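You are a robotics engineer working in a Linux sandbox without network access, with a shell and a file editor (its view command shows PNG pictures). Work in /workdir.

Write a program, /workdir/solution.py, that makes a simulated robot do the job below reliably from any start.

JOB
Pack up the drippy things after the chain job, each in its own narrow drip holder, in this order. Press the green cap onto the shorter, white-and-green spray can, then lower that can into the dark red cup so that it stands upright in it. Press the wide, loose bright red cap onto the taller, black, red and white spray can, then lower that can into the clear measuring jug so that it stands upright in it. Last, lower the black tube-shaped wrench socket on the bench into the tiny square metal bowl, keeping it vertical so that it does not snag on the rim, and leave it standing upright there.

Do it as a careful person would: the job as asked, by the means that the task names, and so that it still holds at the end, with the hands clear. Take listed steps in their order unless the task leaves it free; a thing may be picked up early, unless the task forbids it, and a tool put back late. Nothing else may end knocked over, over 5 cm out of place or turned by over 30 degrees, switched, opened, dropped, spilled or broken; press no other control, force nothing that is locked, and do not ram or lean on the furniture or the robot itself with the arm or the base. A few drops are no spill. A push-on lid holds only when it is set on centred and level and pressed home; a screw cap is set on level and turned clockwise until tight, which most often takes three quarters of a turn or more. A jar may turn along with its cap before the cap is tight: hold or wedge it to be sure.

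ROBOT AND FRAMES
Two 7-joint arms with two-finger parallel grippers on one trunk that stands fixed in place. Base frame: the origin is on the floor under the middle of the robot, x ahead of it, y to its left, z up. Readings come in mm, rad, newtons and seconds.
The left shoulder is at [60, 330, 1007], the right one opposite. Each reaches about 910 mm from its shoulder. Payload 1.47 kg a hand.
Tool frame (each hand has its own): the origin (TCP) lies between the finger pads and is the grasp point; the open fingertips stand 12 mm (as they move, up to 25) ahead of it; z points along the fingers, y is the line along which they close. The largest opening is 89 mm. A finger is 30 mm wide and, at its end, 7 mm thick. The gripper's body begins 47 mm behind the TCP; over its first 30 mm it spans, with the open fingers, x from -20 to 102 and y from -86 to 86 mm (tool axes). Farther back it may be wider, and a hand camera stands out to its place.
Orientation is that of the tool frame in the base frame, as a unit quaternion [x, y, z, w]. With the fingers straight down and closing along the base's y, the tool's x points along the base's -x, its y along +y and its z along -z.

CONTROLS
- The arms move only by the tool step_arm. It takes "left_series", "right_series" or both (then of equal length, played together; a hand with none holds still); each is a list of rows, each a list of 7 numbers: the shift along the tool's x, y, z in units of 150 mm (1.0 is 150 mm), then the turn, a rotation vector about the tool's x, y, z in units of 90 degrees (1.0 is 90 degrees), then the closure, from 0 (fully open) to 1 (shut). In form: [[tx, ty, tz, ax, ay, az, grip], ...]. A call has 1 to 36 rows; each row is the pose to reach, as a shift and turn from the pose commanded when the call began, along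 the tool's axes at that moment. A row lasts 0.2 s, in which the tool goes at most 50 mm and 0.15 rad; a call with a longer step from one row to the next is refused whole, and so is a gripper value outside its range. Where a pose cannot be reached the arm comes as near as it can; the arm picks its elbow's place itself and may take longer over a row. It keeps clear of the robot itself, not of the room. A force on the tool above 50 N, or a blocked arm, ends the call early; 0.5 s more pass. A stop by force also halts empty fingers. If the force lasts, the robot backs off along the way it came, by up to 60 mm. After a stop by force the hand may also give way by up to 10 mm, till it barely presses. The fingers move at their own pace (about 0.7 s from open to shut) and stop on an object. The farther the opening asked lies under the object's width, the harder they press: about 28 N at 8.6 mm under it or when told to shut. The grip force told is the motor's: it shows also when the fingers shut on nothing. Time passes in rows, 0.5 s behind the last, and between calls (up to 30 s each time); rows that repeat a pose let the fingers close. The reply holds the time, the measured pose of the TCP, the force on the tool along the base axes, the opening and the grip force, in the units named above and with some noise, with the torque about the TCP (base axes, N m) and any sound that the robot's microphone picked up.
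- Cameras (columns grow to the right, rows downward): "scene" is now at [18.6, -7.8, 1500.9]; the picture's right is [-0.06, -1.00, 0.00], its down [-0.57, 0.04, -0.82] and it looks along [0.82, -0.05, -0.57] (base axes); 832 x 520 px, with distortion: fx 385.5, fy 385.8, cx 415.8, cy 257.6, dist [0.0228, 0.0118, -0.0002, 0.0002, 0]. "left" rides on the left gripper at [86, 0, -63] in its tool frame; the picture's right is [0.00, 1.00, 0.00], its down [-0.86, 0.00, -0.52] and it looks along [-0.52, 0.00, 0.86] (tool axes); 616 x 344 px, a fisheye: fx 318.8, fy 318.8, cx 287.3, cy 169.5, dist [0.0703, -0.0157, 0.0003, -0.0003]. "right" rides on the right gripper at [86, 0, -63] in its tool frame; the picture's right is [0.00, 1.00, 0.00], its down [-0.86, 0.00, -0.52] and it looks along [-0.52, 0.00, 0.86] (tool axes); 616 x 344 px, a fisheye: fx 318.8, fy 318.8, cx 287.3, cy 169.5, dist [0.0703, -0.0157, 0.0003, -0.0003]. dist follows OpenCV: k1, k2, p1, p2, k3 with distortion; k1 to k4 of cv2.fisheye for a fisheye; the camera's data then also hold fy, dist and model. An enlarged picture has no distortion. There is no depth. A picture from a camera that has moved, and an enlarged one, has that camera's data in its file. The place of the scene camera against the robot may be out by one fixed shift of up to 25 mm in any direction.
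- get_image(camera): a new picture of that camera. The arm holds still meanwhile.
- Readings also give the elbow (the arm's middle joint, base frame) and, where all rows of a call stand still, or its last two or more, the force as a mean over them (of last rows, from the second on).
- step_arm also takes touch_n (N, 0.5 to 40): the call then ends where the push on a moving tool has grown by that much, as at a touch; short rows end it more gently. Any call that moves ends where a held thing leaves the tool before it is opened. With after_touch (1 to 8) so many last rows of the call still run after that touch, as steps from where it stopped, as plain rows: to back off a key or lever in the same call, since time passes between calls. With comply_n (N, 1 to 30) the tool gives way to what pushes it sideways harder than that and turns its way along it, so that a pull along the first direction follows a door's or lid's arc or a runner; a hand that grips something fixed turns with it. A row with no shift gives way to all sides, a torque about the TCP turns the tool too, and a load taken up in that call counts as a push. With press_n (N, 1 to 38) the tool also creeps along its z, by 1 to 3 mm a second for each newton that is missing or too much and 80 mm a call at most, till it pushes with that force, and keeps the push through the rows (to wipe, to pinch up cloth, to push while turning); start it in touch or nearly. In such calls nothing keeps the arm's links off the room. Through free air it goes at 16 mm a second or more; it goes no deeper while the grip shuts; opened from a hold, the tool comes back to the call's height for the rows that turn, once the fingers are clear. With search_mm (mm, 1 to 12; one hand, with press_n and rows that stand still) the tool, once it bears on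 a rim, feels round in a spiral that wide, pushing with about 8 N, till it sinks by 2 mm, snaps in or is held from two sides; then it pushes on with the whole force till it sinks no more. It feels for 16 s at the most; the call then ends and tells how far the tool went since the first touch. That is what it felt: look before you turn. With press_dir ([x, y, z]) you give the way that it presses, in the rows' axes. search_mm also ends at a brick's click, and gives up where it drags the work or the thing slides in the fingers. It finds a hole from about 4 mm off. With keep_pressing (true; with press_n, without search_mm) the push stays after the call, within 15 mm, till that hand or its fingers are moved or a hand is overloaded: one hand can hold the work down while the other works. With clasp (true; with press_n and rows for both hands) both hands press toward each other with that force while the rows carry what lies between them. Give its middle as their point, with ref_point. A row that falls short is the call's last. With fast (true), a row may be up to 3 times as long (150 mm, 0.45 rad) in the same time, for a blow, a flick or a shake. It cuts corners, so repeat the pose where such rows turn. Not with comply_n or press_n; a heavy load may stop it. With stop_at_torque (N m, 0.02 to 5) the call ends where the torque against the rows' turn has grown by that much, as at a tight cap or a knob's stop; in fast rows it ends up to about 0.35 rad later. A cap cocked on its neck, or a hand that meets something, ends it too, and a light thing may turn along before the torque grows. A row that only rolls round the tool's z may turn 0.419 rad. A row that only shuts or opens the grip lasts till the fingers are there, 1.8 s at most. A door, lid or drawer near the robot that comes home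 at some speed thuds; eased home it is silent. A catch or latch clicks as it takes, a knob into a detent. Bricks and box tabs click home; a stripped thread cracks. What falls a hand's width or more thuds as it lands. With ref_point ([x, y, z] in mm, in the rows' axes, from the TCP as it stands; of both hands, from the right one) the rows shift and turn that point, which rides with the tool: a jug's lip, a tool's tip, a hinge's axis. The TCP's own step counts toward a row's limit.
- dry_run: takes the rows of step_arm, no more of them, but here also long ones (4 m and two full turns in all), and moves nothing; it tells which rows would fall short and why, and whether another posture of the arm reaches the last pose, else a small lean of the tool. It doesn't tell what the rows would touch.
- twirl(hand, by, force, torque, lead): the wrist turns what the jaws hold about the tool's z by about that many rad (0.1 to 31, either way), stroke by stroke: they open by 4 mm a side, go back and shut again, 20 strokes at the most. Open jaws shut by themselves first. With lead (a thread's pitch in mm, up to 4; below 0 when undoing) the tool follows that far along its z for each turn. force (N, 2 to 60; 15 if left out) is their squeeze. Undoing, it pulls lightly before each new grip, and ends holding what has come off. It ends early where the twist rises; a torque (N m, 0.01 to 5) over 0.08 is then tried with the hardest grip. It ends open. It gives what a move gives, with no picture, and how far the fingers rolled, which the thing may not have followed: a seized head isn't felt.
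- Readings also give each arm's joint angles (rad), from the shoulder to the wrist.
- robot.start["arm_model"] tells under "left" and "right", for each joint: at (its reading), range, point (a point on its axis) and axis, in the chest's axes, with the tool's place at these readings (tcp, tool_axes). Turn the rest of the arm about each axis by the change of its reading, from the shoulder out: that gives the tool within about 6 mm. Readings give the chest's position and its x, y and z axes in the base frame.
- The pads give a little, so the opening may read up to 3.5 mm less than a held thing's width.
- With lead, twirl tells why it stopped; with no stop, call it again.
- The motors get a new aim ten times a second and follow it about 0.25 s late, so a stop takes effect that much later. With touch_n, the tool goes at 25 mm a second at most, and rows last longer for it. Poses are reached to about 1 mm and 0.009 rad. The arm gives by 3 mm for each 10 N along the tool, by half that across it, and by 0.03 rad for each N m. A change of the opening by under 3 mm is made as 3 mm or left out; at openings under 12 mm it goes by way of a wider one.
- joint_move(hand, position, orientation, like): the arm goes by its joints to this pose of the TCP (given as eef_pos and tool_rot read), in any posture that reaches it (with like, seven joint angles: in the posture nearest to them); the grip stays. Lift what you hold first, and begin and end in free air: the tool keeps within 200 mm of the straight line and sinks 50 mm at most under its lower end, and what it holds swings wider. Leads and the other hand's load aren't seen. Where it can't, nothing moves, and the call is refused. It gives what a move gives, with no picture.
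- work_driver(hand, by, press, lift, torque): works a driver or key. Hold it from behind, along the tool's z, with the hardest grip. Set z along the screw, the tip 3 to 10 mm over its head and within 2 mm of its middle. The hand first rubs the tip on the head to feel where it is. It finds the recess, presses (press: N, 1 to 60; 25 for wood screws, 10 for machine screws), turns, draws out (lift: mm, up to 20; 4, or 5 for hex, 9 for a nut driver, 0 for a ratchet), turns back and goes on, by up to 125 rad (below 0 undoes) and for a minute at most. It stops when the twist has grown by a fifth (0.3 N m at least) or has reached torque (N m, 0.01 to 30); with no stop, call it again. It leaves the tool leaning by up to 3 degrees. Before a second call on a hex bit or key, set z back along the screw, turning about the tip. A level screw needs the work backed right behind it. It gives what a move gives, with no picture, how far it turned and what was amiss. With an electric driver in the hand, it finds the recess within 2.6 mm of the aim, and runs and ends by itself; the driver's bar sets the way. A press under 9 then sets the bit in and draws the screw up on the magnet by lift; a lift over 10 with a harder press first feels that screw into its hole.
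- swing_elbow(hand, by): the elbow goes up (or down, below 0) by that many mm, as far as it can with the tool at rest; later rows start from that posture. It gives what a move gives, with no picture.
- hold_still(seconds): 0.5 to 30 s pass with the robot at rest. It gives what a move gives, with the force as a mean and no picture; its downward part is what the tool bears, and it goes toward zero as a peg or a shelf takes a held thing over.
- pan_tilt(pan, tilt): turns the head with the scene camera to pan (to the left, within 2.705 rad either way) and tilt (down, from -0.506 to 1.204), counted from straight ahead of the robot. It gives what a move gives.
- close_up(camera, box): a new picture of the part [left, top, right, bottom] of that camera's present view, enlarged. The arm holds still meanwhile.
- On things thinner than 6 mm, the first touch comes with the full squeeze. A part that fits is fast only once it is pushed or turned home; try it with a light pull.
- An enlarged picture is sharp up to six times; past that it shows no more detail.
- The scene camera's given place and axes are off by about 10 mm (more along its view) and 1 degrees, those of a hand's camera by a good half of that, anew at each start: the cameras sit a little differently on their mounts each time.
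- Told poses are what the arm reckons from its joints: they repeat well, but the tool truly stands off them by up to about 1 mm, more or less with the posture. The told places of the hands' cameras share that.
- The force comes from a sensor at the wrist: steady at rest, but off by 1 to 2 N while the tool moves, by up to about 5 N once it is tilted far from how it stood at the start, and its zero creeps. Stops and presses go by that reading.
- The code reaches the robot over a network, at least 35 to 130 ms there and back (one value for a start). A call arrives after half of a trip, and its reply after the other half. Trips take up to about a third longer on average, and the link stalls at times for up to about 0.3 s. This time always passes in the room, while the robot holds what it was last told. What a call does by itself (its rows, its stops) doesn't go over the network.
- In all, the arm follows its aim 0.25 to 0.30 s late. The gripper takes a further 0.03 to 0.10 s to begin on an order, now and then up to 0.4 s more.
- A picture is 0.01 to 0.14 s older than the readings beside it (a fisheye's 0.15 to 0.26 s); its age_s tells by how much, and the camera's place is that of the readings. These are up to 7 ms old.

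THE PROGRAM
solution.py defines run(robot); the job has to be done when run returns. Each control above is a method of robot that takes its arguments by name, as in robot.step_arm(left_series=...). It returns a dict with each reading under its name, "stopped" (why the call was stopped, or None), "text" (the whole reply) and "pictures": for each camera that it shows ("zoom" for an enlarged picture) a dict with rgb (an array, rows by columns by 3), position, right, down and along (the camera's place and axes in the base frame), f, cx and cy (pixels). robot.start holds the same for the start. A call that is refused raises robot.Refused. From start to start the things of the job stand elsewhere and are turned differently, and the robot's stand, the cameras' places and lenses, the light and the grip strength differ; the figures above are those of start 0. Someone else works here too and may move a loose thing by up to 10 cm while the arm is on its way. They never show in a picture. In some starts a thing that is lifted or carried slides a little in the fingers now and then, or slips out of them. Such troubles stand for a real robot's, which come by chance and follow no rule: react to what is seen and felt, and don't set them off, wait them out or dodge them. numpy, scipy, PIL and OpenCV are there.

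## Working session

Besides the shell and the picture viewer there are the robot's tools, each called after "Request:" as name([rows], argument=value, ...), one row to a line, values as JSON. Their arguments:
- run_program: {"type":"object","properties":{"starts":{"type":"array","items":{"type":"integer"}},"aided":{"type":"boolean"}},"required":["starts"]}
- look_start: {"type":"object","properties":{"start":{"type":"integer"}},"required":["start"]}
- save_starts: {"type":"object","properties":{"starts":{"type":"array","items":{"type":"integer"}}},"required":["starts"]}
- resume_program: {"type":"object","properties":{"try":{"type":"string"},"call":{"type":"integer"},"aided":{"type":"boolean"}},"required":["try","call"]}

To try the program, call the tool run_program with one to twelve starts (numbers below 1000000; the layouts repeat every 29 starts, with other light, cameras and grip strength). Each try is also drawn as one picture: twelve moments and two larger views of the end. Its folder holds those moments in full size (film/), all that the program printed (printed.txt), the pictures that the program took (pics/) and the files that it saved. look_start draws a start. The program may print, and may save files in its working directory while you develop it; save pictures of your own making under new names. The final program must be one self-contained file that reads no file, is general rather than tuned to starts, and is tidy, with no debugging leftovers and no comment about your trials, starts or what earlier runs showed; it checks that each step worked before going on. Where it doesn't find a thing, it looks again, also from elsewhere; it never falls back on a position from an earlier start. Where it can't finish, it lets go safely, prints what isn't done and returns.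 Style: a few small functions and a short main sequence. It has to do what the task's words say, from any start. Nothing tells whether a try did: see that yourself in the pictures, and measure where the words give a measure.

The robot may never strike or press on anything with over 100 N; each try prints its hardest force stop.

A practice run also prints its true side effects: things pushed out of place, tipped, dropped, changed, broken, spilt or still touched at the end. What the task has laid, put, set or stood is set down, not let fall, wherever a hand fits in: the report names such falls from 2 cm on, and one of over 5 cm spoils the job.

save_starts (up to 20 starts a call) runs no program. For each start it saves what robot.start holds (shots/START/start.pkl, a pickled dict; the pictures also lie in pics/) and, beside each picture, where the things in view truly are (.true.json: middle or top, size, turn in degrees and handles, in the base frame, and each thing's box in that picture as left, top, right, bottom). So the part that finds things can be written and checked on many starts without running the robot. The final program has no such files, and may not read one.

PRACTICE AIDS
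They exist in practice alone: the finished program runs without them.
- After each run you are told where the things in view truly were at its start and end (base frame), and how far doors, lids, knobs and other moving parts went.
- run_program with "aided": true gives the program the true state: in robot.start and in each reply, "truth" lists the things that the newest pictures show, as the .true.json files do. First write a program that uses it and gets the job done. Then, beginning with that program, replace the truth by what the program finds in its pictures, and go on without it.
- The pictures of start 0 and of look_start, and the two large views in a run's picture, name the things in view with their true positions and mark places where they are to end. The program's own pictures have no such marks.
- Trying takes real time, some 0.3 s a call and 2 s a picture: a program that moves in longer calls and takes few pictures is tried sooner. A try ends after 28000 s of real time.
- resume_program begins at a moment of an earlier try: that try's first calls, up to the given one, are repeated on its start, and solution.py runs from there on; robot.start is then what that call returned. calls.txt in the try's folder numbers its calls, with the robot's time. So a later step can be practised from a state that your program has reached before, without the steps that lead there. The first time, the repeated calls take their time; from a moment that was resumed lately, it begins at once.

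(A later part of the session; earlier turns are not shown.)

View /workdir/my/m0.png

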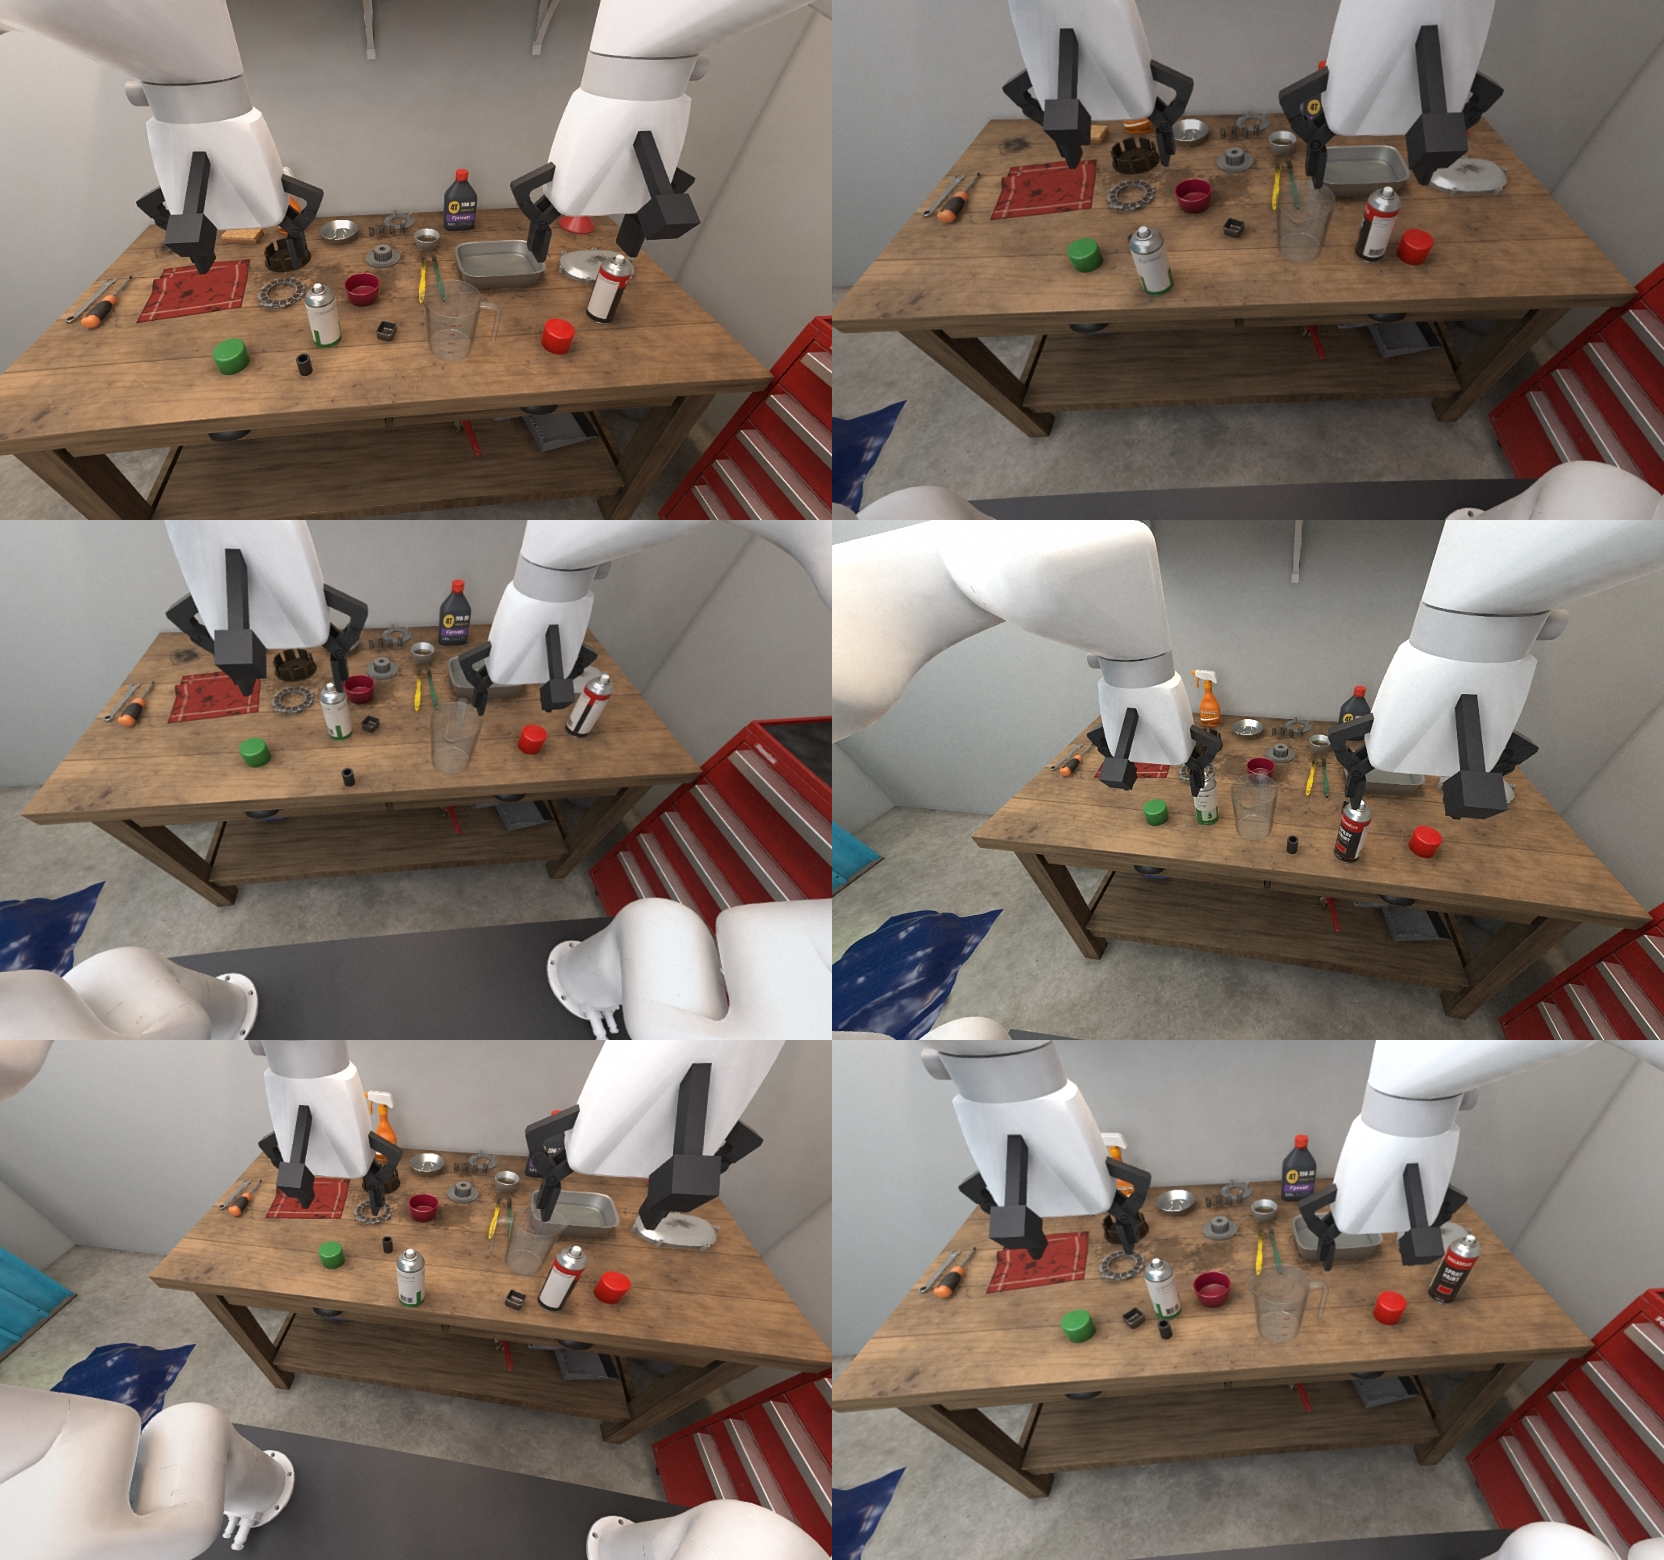

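View /workdir/my/m1.png

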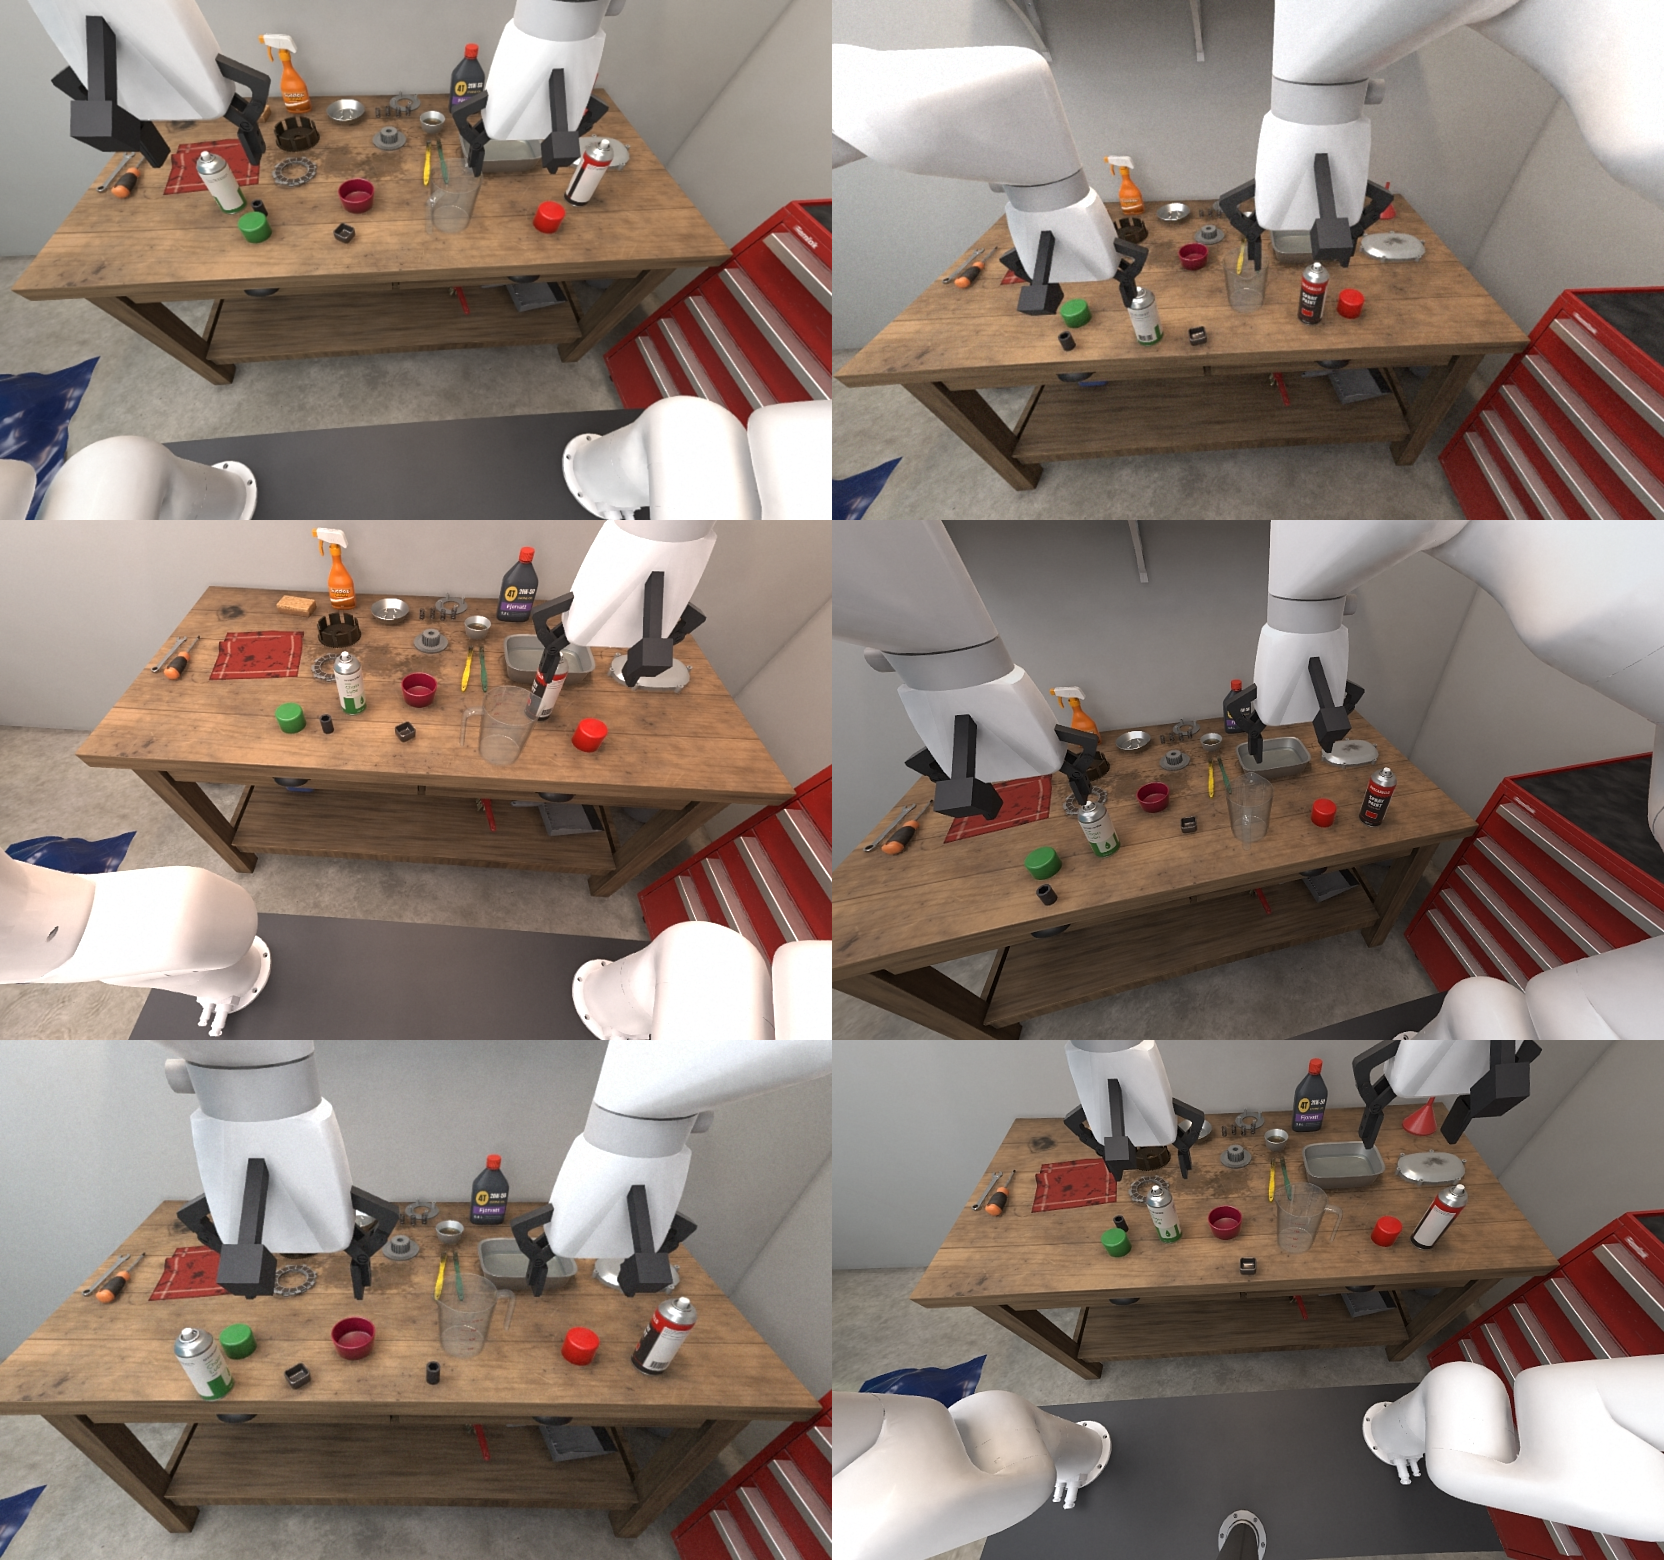

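```bash
cd /workdir; cat > lib0.py <<'E'
import numpy as np, cv2, pickle
from scipy.spatial.transform import Rotation as Rot
def tool(yaw, tilt):
    return Rot.from_euler('ZY', [yaw, 180 - tilt], degrees=True).as_matrix() @ np.diag([-1., -1, 1])
class Bot:
    def __init__(s, robot):
        s.r = robot; s.last = robot.start; s.grip = {'left': 0., 'right': 0.}; s.log=[]
    def call(s, name, **k):
        o = getattr(s.r, name)(**k)
        if 'left_eef_pos' in o: s.last = o
        return o
    def pose(s, h):
        return np.array(s.last[h + '_eef_pos']), Rot.from_quat(s.last[h + '_tool_rot']).as_matrix()
    def rows(s, h, p, R, step=40):
        p0, R0 = s.pose(h)
        R = R0 if R is None else R
        d = R0.T @ (np.array(p) - p0); w = Rot.from_matrix(R0.T @ R).as_rotvec()
        n = int(max(1, np.ceil(np.linalg.norm(d) / step), np.ceil(np.linalg.norm(w) / .14)))
        return [[*(d / 150 * t), *(w / (np.pi / 2) * t), s.grip[h]] for t in np.arange(1, n + 1) / n]
    def move(s, h, p, R=None, step=40, **k):
        return s.call('step_arm', **{h + '_series': s.rows(h, p, R, step)}, **k)
    def jaw(s, h, g):
        s.grip[h] = g
        return s.call('step_arm', **{h + '_series': [[0] * 6 + [g]]})
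    def pic(s, cam, tag='', box=None):
        o = s.call('get_image', camera=cam) if box is None else s.call('close_up', camera=cam, box=[int(b) for b in box])
        p = o['pictures']['zoom' if box is not None else cam]
        s.log.append((tag, cam, p, {k: v for k, v in s.last.items() if k not in ('pictures', 'arm_model')}))
        return p
    def save(s):
        pickle.dump(s.log, open('log.pkl', 'wb'))
def project(c, P):
    q = (np.asarray(P, float) - c['position']) @ np.array([c['right'], c['down'], c['along']]).T
    xy = q[..., :2] / q[..., 2:]
    r = np.linalg.norm(xy, axis=-1, keepdims=True) + 1e-9
    k = c.get('dist', [0, 0, 0, 0])
    if c.get('model') == 'fisheye':
        t = np.arctan(r); xy = xy / r * t * (1 + k[0] * t**2 + k[1] * t**4 + k[2] * t**6 + k[3] * t**8)
    else: xy = xy * (1 + k[0] * r**2 + k[1] * r**4)
    return xy * [c['f'], c.get('fy', c['f'])] + [c['cx'], c['cy']]
E
python3 -c "
from lib0 import *
print(tool(0,0).round(2)); print(tool(0,30).round(2)); print(tool(30,30).round(2))"
cat lib0.py > solution.py; cat >> solution.py <<'E'
def run(robot):
    b = Bot(robot)
    print(robot.start['truth'])
    for h, sg in (('left', 1), ('right', -1)):
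        R = tool(sg * 10, 31)
        o = b.call('dry_run', **{h + '_series': b.rows(h, [400, sg * 560, 1200], R)}); print(o)
        o = b.call('joint_move', hand=h, position=[400, sg * 560, 1200], orientation=list(Rot.from_matrix(R).as_quat()))
        print(o['text'], o.keys())
    o = b.call('pan_tilt', pan=0, tilt=.8); print(o['text'], o['pictures'].keys())
    c = b.pic('scene')
    for P in ([652,153,900],[795,74,843],[671,-512,909],[601,-143,892],[563,190,840],[651,15,832],[590,350,843],[590,-370,846]):
        u, v = project(c, P)
        w = 90 if P[2] > 880 else 45
        z = b.pic('scene', box=[u - w, v - w*.625, u + w, v + w*.625]); print({k: (v.shape if k == 'rgb' else v) for k, v in z.items()})
    for P, h in (([652,153,1130],'left'),([563,190,1050],'left'),([600,350,1000],'left'),([601,-143,1130],'right')):
        o = b.move(h, np.array(P) - [41, 0, 0], tool(0, 31)); print(o['text'], o['pictures'].keys())
        b.pic(h)
    b.save()
E
```

```text
[[ 1.  0.  0.]
 [ 0. -1.  0.]
 [ 0.  0. -1.]]
[[ 0.87  0.    0.5 ]
 [ 0.   -1.    0.  ]
 [ 0.5   0.   -0.87]]
[[ 0.75  0.5   0.43]
 [ 0.43 -0.87  0.25]
 [ 0.5  -0.   -0.87]]
```

Request:
run_program(starts=[0], aided=true)

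```text
start 0: the program ran to its end; ended at 17 s after 22 calls; force stops 0; side effects: none; picture: runs/003_start0/film.png
truly, at the start (base frame, mm): chain lube can middle [652.0, 153.0, 901.0], turned 60.0 degrees; dark red parts cup middle [795.0, 74.0, 843.0], turned -77.0 degrees; spray can middle [671.0, -512.0, 909.0], turned -25.0 degrees; measuring jug middle [601.0, -143.0, 892.0], turned -105.0 degrees; extra-large impact socket middle [563.0, 190.0, 840.0], turned -53.0 degrees; float bowl middle [651.0, 15.0, 832.0], turned 157.0 degrees
truly, at the end (base frame, mm): chain lube can middle [652.0, 153.0, 901.0], turned 60.0 degrees; dark red parts cup middle [795.0, 74.0, 843.0], turned -77.0 degrees; spray can middle [671.0, -512.0, 909.0], turned -25.0 degrees; measuring jug middle [601.0, -143.0, 892.0], turned -105.0 degrees; extra-large impact socket middle [563.0, 190.0, 840.0], turned -53.0 degrees; float bowl middle [651.0, 15.0, 832.0], turned 157.0 degrees; lid middle [600.0, 350.0, 843.0], turned 0.0 degrees; friction disc middle [828.0, 291.0, 828.0], turned 26.0 degrees; friction disc middle [828.0, 293.0, 825.0], turned 13.0 degrees; friction disc middle [828.0, 295.0, 822.0], turned 0.0 degrees; lid middle [590.0, -370.0, 846.0], turned 0.0 degrees; left workbench drawer middle [771.0, 368.0, 678.0], slid to 0.0 (shut 0.0, open 545.0); red rag middle [878.0, 520.0, 823.0], its own corners [[782.0, 386.0, 821.0], [1000.0, 420.0, 821.0], [971.0, 654.0, 821.0], [748.0, 623.0, 821.0]], 99% lying open; yellow wire brush middle [843.0, -89.0, 830.0], turned -8.0 degrees; green nylon brush middle [848.0, -134.0, 830.0], turned 1.0 degrees
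truly, parts that move: left workbench drawer slides from 0 (shut) to 545 (open) mm: 0 at the start, 0 to 0 on the way, 0 at the end
keys([])
clock: 12.2
left_eef_pos: [522.0, 191.6, 1050.3]
left_tool_rot: [0.962, -0.004, 0.272, -0.002]
left_ft_force: [-0.3, -0.5, -0.1]
left_moment: [0.09, -0.03, 0.05]
left_finger_gap: 88.8
left_grasp_force: 0.1
left_joint angles: [-0.702, -0.599, 0.925, 2.33, 0.531, 0.695, -0.073]
left_elbow: [-19.0, 208.1, 1266.9]
right_eef_pos: [399.9, -560.0, 1199.7]
right_tool_rot: [0.96, -0.085, 0.266, 0.023]
right_ft_force: [0.0, -0.2, -0.1]
right_moment: [0.04, -0.01, 0.02]
right_finger_gap: 88.8
right_grasp_force: 0.2
right_joint angles: [-0.431, -0.565, -0.206, 2.073, 0.133, 1.136, -0.483]
right_elbow: [-48.0, -291.9, 1281.9]
left joints allow a turn about the tool's z of: [3.491, -3.491]
chest position: [-0.1, 0.2, 1006.9]
chest axes: [[1.0, 0.0001, 0.0001], [-0.0001, 1.0, 0.0], [-0.0001, 0.0, 1.0]]
head pan, tilt: [0.0, 0.799] dict_keys([])
clock: 13.8
left_eef_pos: [559.1, 349.0, 999.1]
left_tool_rot: [0.965, -0.001, 0.264, 0.0]
left_ft_force: [0.4, -0.2, 0.6]
left_moment: [0.05, 0.09, 0.02]
left_finger_gap: 88.8
left_grasp_force: 0.0
left_joint angles: [-0.82, -0.319, 0.761, 2.389, 0.506, 0.492, -0.417]
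left_elbow: [47.9, 263.7, 1296.9]
right_eef_pos: [400.0, -560.0, 1199.8]
right_tool_rot: [0.96, -0.085, 0.266, 0.023]
right_ft_force: [-0.2, -0.3, -0.1]
right_moment: [0.06, -0.05, 0.03]
right_finger_gap: 88.8
right_grasp_force: 0.1
right_joint angles: [-0.431, -0.565, -0.206, 2.075, 0.133, 1.136, -0.483]
right_elbow: [-48.0, -291.9, 1281.9]
left joints allow a turn about the tool's z of: [2.967, -3.84]
chest position: [0.1, 0.2, 1006.9]
chest axes: [[1.0, 0.0, -0.0001], [0.0, 1.0, 0.0], [0.0001, 0.0, 1.0]]
head pan, tilt: [0.0, 0.799] dict_keys([])
clock: 16.9
left_eef_pos: [558.7, 349.1, 998.3]
left_tool_rot: [0.965, -0.001, 0.264, 0.0]
left_ft_force: [-0.1, -0.2, 0.2]
left_moment: [0.05, -0.01, 0.02]
left_finger_gap: 88.8
left_grasp_force: 0.1
left_joint angles: [-0.819, -0.321, 0.763, 2.393, 0.506, 0.489, -0.415]
left_elbow: [47.9, 263.7, 1296.9]
right_eef_pos: [559.5, -142.6, 1129.5]
right_tool_rot: [0.964, 0.001, 0.265, -0.001]
right_ft_force: [0.2, -0.1, 0.0]
right_moment: [0.02, 0.01, 0.01]
right_finger_gap: 88.8
right_grasp_force: 0.1
right_joint angles: [-0.37, -0.25, 0.714, 1.97, -0.03, 0.857, 0.382]
right_elbow: [41.0, -285.9, 1301.0]
right joints allow a turn about the tool's z of: [3.316, -3.491]
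chest position: [0.0, 0.2, 1006.9]
chest axes: [[1.0, 0.0, -0.0001], [0.0, 1.0, 0.0], [0.0001, 0.0, 1.0]]
head pan, tilt: [0.0, 0.799] dict_keys([])
```

```bash
cd /workdir; ls runs/003_start0 runs/003_start0/pics; cut -c1-420 runs/003_start0/printed.txt | head -22; grep -a "position.*right.*down" runs/003_start0/printed.txt | head -2; cat runs/003_start0/calls.txt | cut -c1-150; python3 -c "
import cv2,numpy as np,pickle
L=pickle.load(open('runs/003_start0/log.pkl','rb'))
z=[l[2]['rgb'][...,::-1] for l in L[1:9]]
print([a.shape for a in z])
z=[cv2.resize(a,(640,400)) for a in z]
cv2.imwrite('my/a.png',np.vstack([np.hstack(z[i:i+2]) for i in (0,2,4,6)]))
z=[l[2]['rgb'][...,::-1] for l in L[9:]]
cv2.imwrite('my/b.png',np.vstack([np.hstack(z[i:i+2]) for i in (0,2)]))
"
```

```text
runs/003_start0:
calls.txt
film
film.png
log.pkl
pics
printed.txt
solution.py

runs/003_start0/pics:
000_left.json
000_left.png
000_right.json
000_right.png
000_scene.json
000_scene.png
007_scene.json
007_scene.png
008_zoom.json
008_zoom.png
009_zoom.json
009_zoom.png
010_zoom.json
010_zoom.png
011_zoom.json
011_zoom.png
012_zoom.json
012_zoom.png
013_zoom.json
013_zoom.png
014_zoom.json
014_zoom.png
015_zoom.json
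015_zoom.png
017_left.json
017_left.png
020_left.json
020_left.png
022_left.json
022_left.png
024_right.json
024_right.png
[{'name': 'chain lube can', 'centre': [652.0, 153.0, 901.0], 'size': [66.0, 66.0, 162.0], 'yaw': 60.0, 'tilt': 0, 'foot_top_z': [820.0, 981.0]}, {'name': 'dark red parts cup', 'centre': [795.0, 74.0, 843.0], 'size': [92.0, 88.0, 45.0], 'yaw': -77.0, 'tilt': 0, 'foot_top_z': [820.0, 865.0]}, {'name': 'spray can', 'centre': [671.0, -512.0, 909.0], 'size': [66.0, 66.0, 179.0], 'yaw': -25.0, 'tilt': 0, 'foot_top_z': [820
{'stopped': None, 'text': "left hand would fall short: row 9, 10, 11, 12, 13, 14, 15, 16, 17, 18, 19, 20, 21, 22 (row 9: the arm would meet the robot's body; short by 7.0 mm and 0.052 rad; another posture of the arm reaches the last pose)", 'left hand would fall short': "row 9, 10, 11, 12, 13, 14, 15, 16, 17, 18, 19, 20, 21, 22 (row 9: the arm would meet the robot's body; short by 7.0 mm and 0.052 rad; another postur
clock: 2.9
left_eef_pos: [399.2, 560.5, 1199.5]
left_tool_rot: [0.96, 0.084, 0.266, -0.021]
left_ft_force: [-0.1, -0.1, 0.1]
left_moment: [0.04, 0.0, 0.02]
left_finger_gap: 88.8
left_grasp_force: 0.2
left_joint angles: [-0.941, -0.552, 0.131, 2.059, 0.412, 1.206, -0.703]
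left_elbow: [1.0, 238.1, 1283.9]
right_eef_pos: [331.0, -208.0, 1271.5]
right_tool_rot: [-0.001, 1.0, 0.0, -0.001]
right_ft_force: [0.2, -0.2, -0.2]
right_moment: [0.02, 0.04, 0.01]
right_finger_gap: 88.8
right_grasp_force: 0.0
right_joint angles: [1.454, -0.49, -0.572, 1.463, -0.297, 2.082, -2.354]
right_elbow: [76.9, -432.1, 1286.0]
chest position: [0.0, 0.2, 1006.9]
chest axes: [[1.0, 0.0, 0.0], [0.0, 1.0, 0.0], [0.0, 0.0, 1.0]]
head pan, tilt: [-0.065, 0.611] dict_keys(['stopped', 'text', 'clock', 'left_eef_pos', 'left_tool_rot', 'left_ft_force', 'left_moment', 'left_finger_gap', 'left_grasp_force', 'left_joint angles', 'left_elbow', 'right_eef_pos', 'right_tool_rot', 'right_ft_force', 'right_moment', 'right_finger_gap', 'right_grasp_force', 'right_joint angles', 'right_elbow', 'chest position', 'chest axes', 'head pan, tilt', 'truth', 'pic
{'position': array([6.5000e+00, 1.0000e-01, 1.4791e+03]), 'right': array([ 7.e-04, -1.e+00,  0.e+00]), 'down': array([-7.173e-01, -5.000e-04, -6.968e-01]), 'along': array([ 6.968e-01,  5.000e-04, -7.173e-01]), 'f': 1771.4, 'cx': 730.5, 'cy': 383.2, 'age_s': 0.029, 'rgb': (518, 832, 3)}
{'position': array([6.5000e+00, 1.0000e-01, 1.4791e+03]), 'right': array([ 7.e-04, -1.e+00,  0.e+00]), 'down': array([-7.173e-01, -5.000e-04, -6.968e-01]), 'along': array([ 6.968e-01,  5.000e-04, -7.173e-01]), 'f': 3567.7, 'cx': 682.1, 'cy': 698.9, 'age_s': 0.046, 'rgb': (518, 832, 3)}
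1 0.1 s dry_run
2 2.9 s joint_move
3 3.0 s dry_run
4 5.8 s joint_move
5 7.0 s pan_tilt
6 7.0 s get_image
7 7.1 s close_up
8 7.2 s close_up
9 7.2 s close_up
10 7.3 s close_up
11 7.3 s close_up
12 7.4 s close_up
13 7.5 s close_up
14 7.5 s close_up
15 10.5 s step_arm
16 10.6 s get_image
17 12.2 s step_arm
18 12.2 s get_image
19 13.8 s step_arm
20 13.9 s get_image
21 16.9 s step_arm
22 16.9 s get_image
[(518, 832, 3), (518, 832, 3), (518, 832, 3), (518, 832, 3), (518, 832, 3), (518, 832, 3), (518, 832, 3), (518, 832, 3)]
```

View /workdir/my/a.png

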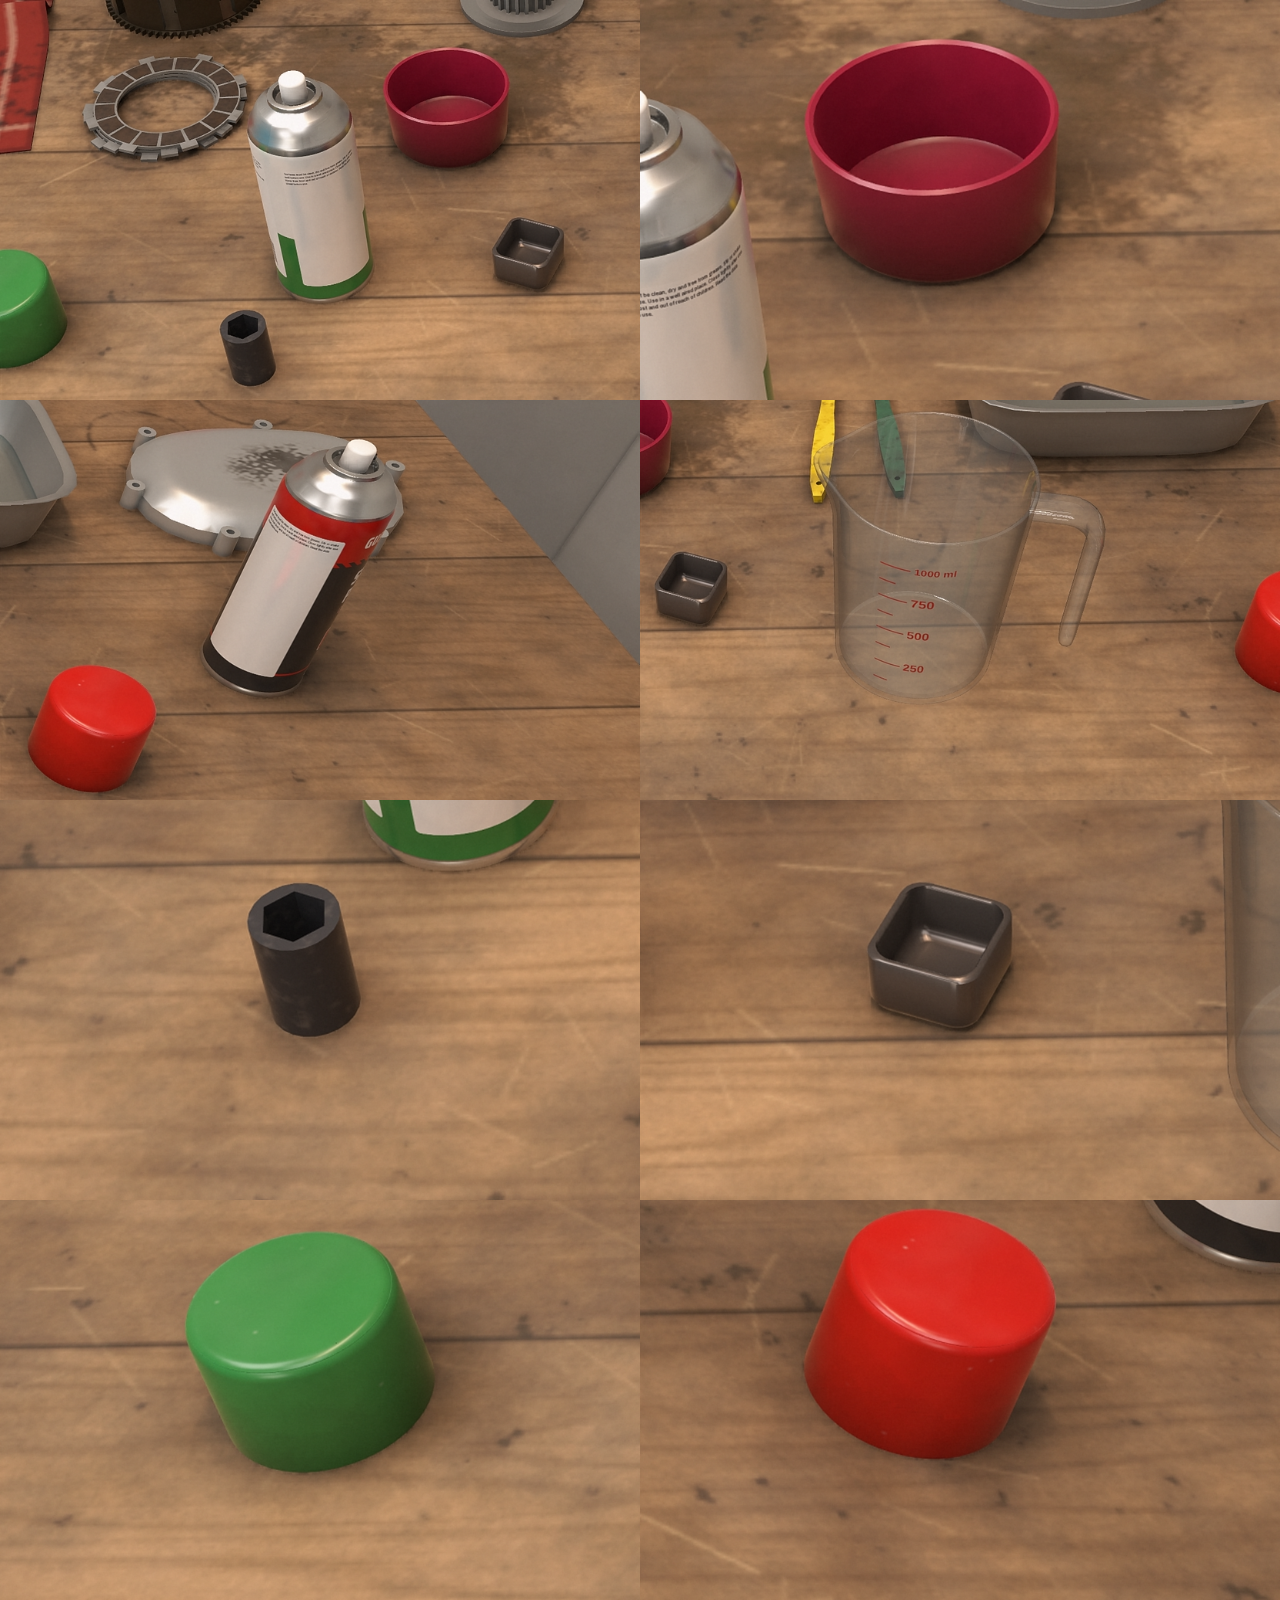

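View /workdir/my/b.png

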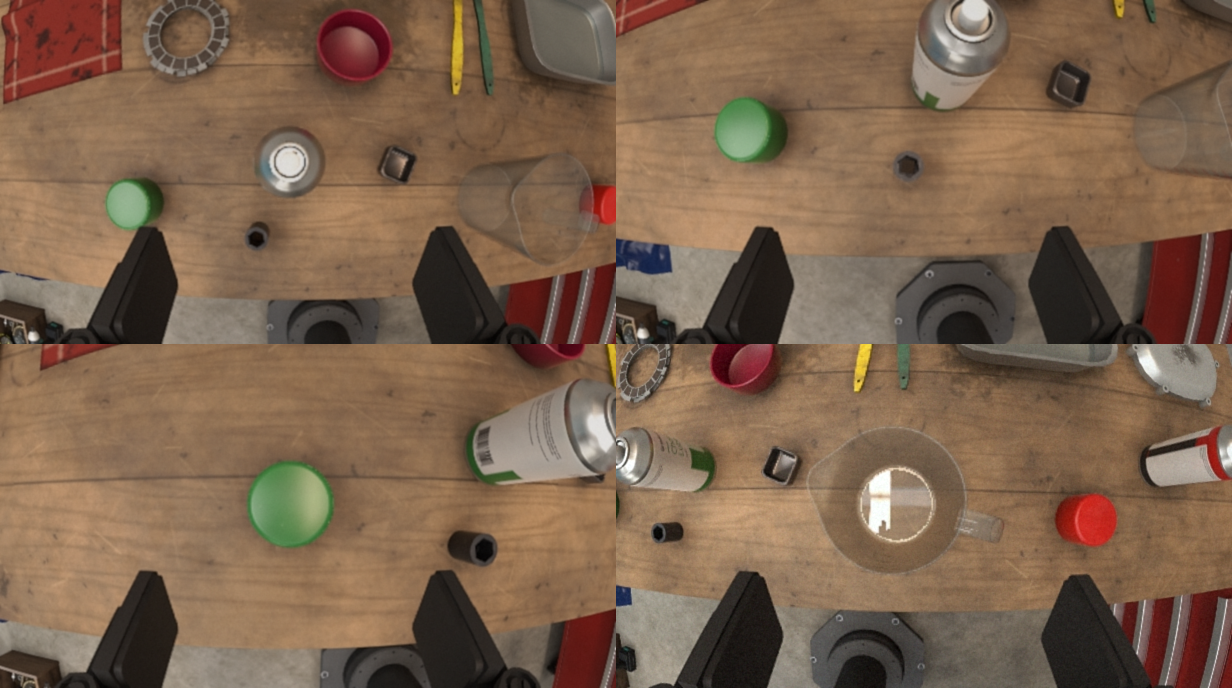

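```bash
cd /workdir; cat lib0.py > solution.py; cat >> solution.py <<'E'
def run(robot):
    b = Bot(robot)
    def say(tag, h, o):
        print(tag, o['clock'], o[h+'_eef_pos'], o[h+'_ft_force'], o[h+'_moment'], o[h+'_finger_gap'], o[h+'_grasp_force'], o['stopped'], {k: v for k, v in o.items() if k not in robot.start and 'allow' not in k})
    def zoom(P, tag, w=70):
        u, v = project(c, P); b.pic('scene', tag, box=[u - w, v - w*.625, u + w, v + w*.625])
    for h, sg in (('left', 1), ('right', -1)):
        b.call('joint_move', hand=h, position=[400, sg * 560, 1200], orientation=list(Rot.from_matrix(tool(sg * 10, 31)).as_quat()))
    b.call('pan_tilt', pan=0, tilt=.8); c = b.pic('scene')
    for g in (.2, .4, .6, .8, 1, 0): say(f'jaw {g}', 'left', b.jaw('left', g))
    for h, cap, can, top, dest in (('left', [600, 350, 848], [652, 153], 981, [795, 74]), ('right', [590, -370, 850], [671, -512], 999, [601, -143])):
        R = tool(-15 if h == 'left' else 0, 31)
        b.move(h, [cap[0], cap[1], 1100], R); b.move(h, [cap[0], cap[1], 900], R); b.move(h, cap, R, step=15); say('at cap', h, b.move(h, cap, R))
        say('grip', h, b.jaw(h, 1)); b.pic(h, 'gripped')
        b.move(h, [cap[0], cap[1], 1060], R); say('lifted', h, b.call('hold_still', seconds=1))
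        b.move(h, [*can, 1060], R); b.move(h, [*can, top + 20], R); say('over', h, b.move(h, [*can, top + 20], R)); b.pic(h, 'over')
        say('touch', h, b.move(h, [*can, top - 50], R, step=5, touch_n=3))
        zoom([*can, top], 'touch')
        for i in range(14):
            o = b.call('step_arm', **{h + '_series': [[*(R.T @ [0, 0, -1.5] / 150), 0, 0, 0, 1]] * 3}); say(f'step {i}', h, o)
            if o['stopped'] or abs(o[h + '_ft_force'][2]) > 40: break
        zoom([*can, top], 'pressed'); b.pic(h, 'pressed')
        p = b.pose(h)[0]
        say('lift', h, b.move(h, [*can, p[2] + 20], R, step=5)); say('held', h, b.call('hold_still', seconds=1)); print([t for t in b.last['truth'] if 'can' in t['name'] or t['name']=='lid'])
        zoom([*can, top], 'lifted', 100)
        R2 = tool(-15, 31) if h == 'left' else tool(15, 31)
        H = p[2] + (70 if h == 'left' else 165)
        b.move(h, [*can, H], R, step=25); b.move(h, [*dest, H], R2, step=25); say('over dest', h, b.move(h, [*dest, H], R2)); b.pic(h, 'over dest'); b.pic('scene', 'over dest')
        b.move(h, [*dest, p[2] + 20], R2, step=15, touch_n=5)
        say('set', h, b.move(h, [*dest, p[2] - 10], R2, step=5, touch_n=5))
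        zoom([*dest, 930], 'set', 100)
        say('open', h, b.jaw(h, 0.1))
        b.move(h, [*dest, 1120], R2, step=20); b.pic(h, 'after')
        b.move(h, [400, 560 if h == 'left' else -560, 1200], tool(0, 31))
    b.pic('scene')
    b.save()
E
```

```text
(no output)
```

Request:
run_program(starts=[0], aided=true)

```text
start 0: the program ran to its end; ended at 125 s after 101 calls; force stops 0; side effects: none; picture: runs/004_start0/film.png
truly, at the start (base frame, mm): chain lube can middle [652.0, 153.0, 901.0], turned 60.0 degrees; dark red parts cup middle [795.0, 74.0, 843.0], turned -77.0 degrees; spray can middle [671.0, -512.0, 909.0], turned -25.0 degrees; measuring jug middle [601.0, -143.0, 892.0], turned -105.0 degrees; extra-large impact socket middle [563.0, 190.0, 840.0], turned -53.0 degrees; float bowl middle [651.0, 15.0, 832.0], turned 157.0 degrees
truly, at the end (base frame, mm): chain lube can middle [794.0, 74.0, 905.0], turned 58.0 degrees; dark red parts cup middle [795.0, 74.0, 843.0], turned -76.0 degrees; spray can middle [671.0, -512.0, 909.0], turned -25.0 degrees; measuring jug middle [601.0, -143.0, 892.0], turned -105.0 degrees; extra-large impact socket middle [563.0, 190.0, 840.0], turned -53.0 degrees; float bowl middle [651.0, 15.0, 832.0], turned 157.0 degrees
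truly, parts that move: left workbench drawer slides from 0 (shut) to 545 (open) mm: 0 at the start, 0 to 0 on the way, 0 at the end; right workbench drawer slides from 0 (shut) to 545 (open) mm: 0 at the start, 0 to 0 on the way, 0 at the end
.0 27.5 None {'left_mean force': [-0.05, -0.31, 0.29], 'right_mean force': [-2.3, 0.9, 11.14]}
step 6 92.3 [671.4, -512.2, 998.7] [-0.8, 0.6, 11.8] [0.12, 0.21, 0.04] 66.0 27.5 None {'left_mean force': [-0.07, -0.29, 0.3], 'right_mean force': [-0.79, 0.63, 11.8]}
step 7 93.5 [671.6, -512.2, 998.7] [-3.5, 1.4, 14.2] [0.14, 0.26, 0.03] 66.0 28.3 None {'left_mean force': [-0.09, -0.29, 0.3], 'right_mean force': [-3.7, 1.38, 14.19]}
step 8 94.7 [671.4, -512.2, 998.7] [-2.4, 1.1, 14.9] [0.15, 0.23, 0.04] 66.0 27.9 None {'left_mean force': [-0.08, -0.31, 0.32], 'right_mean force': [-2.37, 1.21, 14.88]}
step 9 95.9 [671.4, -512.2, 998.6] [-3.1, 1.5, 16.9] [0.17, 0.24, 0.05] 66.0 27.7 None {'left_mean force': [-0.08, -0.31, 0.32], 'right_mean force': [-3.18, 1.5, 16.84]}
step 10 97.1 [671.5, -512.2, 998.6] [-3.6, 1.7, 17.8] [0.17, 0.25, 0.04] 66.0 27.8 None {'left_mean force': [-0.07, -0.3, 0.29], 'right_mean force': [-3.64, 1.67, 17.87]}
step 11 98.3 [671.5, -512.2, 998.6] [-4.5, 1.9, 19.9] [0.18, 0.27, 0.05] 66.0 28.2 None {'left_mean force': [-0.08, -0.35, 0.28], 'right_mean force': [-4.65, 2.01, 19.86]}
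step 12 99.5 [671.6, -512.3, 998.3] [-5.2, 2.2, 22.0] [0.13, 0.24, 0.04] 66.0 27.8 None {'left_mean force': [-0.1, -0.34, 0.3], 'right_mean force': [-5.05, 2.12, 21.5]}
step 13 100.7 [671.9, -512.5, 998.3] [-5.2, 2.0, 22.7] [0.13, 0.22, 0.05] 66.0 28.3 None {'left_mean force': [-0.12, -0.34, 0.31], 'right_mean force': [-5.21, 1.99, 22.77]}
lift 102.4 [671.1, -512.2, 999.2] [2.2, -0.5, 3.0] [0.01, -0.09, 0.04] 66.0 27.6 None {}
held 103.9 [671.0, -512.3, 999.2] [2.2, -0.5, 2.7] [0.0, -0.09, 0.02] 66.0 27.9 None {'left_mean force': [-0.09, -0.26, 0.35], 'right_mean force': [2.11, -0.52, 2.74]}
[{'name': 'chain lube can', 'centre': [794.0, 74.0, 905.0], 'size': [66.0, 66.0, 162.0], 'yaw': 58.0, 'tilt': 0, 'foot_top_z': [824.0, 985.0]}, {'name': 'spray can', 'centre': [671.0, -512.0, 909.0], 'size': [66.0, 66.0, 179.0], 'yaw': -25.0, 'tilt': 0, 'foot_top_z': [820.0, 999.0]}, {'name': 'lid', 'centre': [671.0, -512.0, 995.0], 'size': [66.0, 66.0, 51.0], 'yaw': 0.0, 'tilt': 2, 'foot_top_z': [968.0, 1021.0]}]
over dest 110.5 [601.0, -143.1, 1163.0] [0.1, -0.2, 0.2] [0.03, 0.03, 0.04] 66.0 27.8 None {}
set 119.0 [601.2, -142.5, 988.6] [0.3, -0.3, -0.1] [0.05, 0.04, 0.05] 66.0 27.8 None {}
open 120.1 [601.2, -142.5, 988.6] [0.4, -0.4, 0.0] [0.07, 0.05, 0.05] 79.9 0.0 None {'left_mean force': [-0.06, -0.18, 0.33], 'right_mean force': [0.38, -0.32, 0.01], 'heard': 'thud'}
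```

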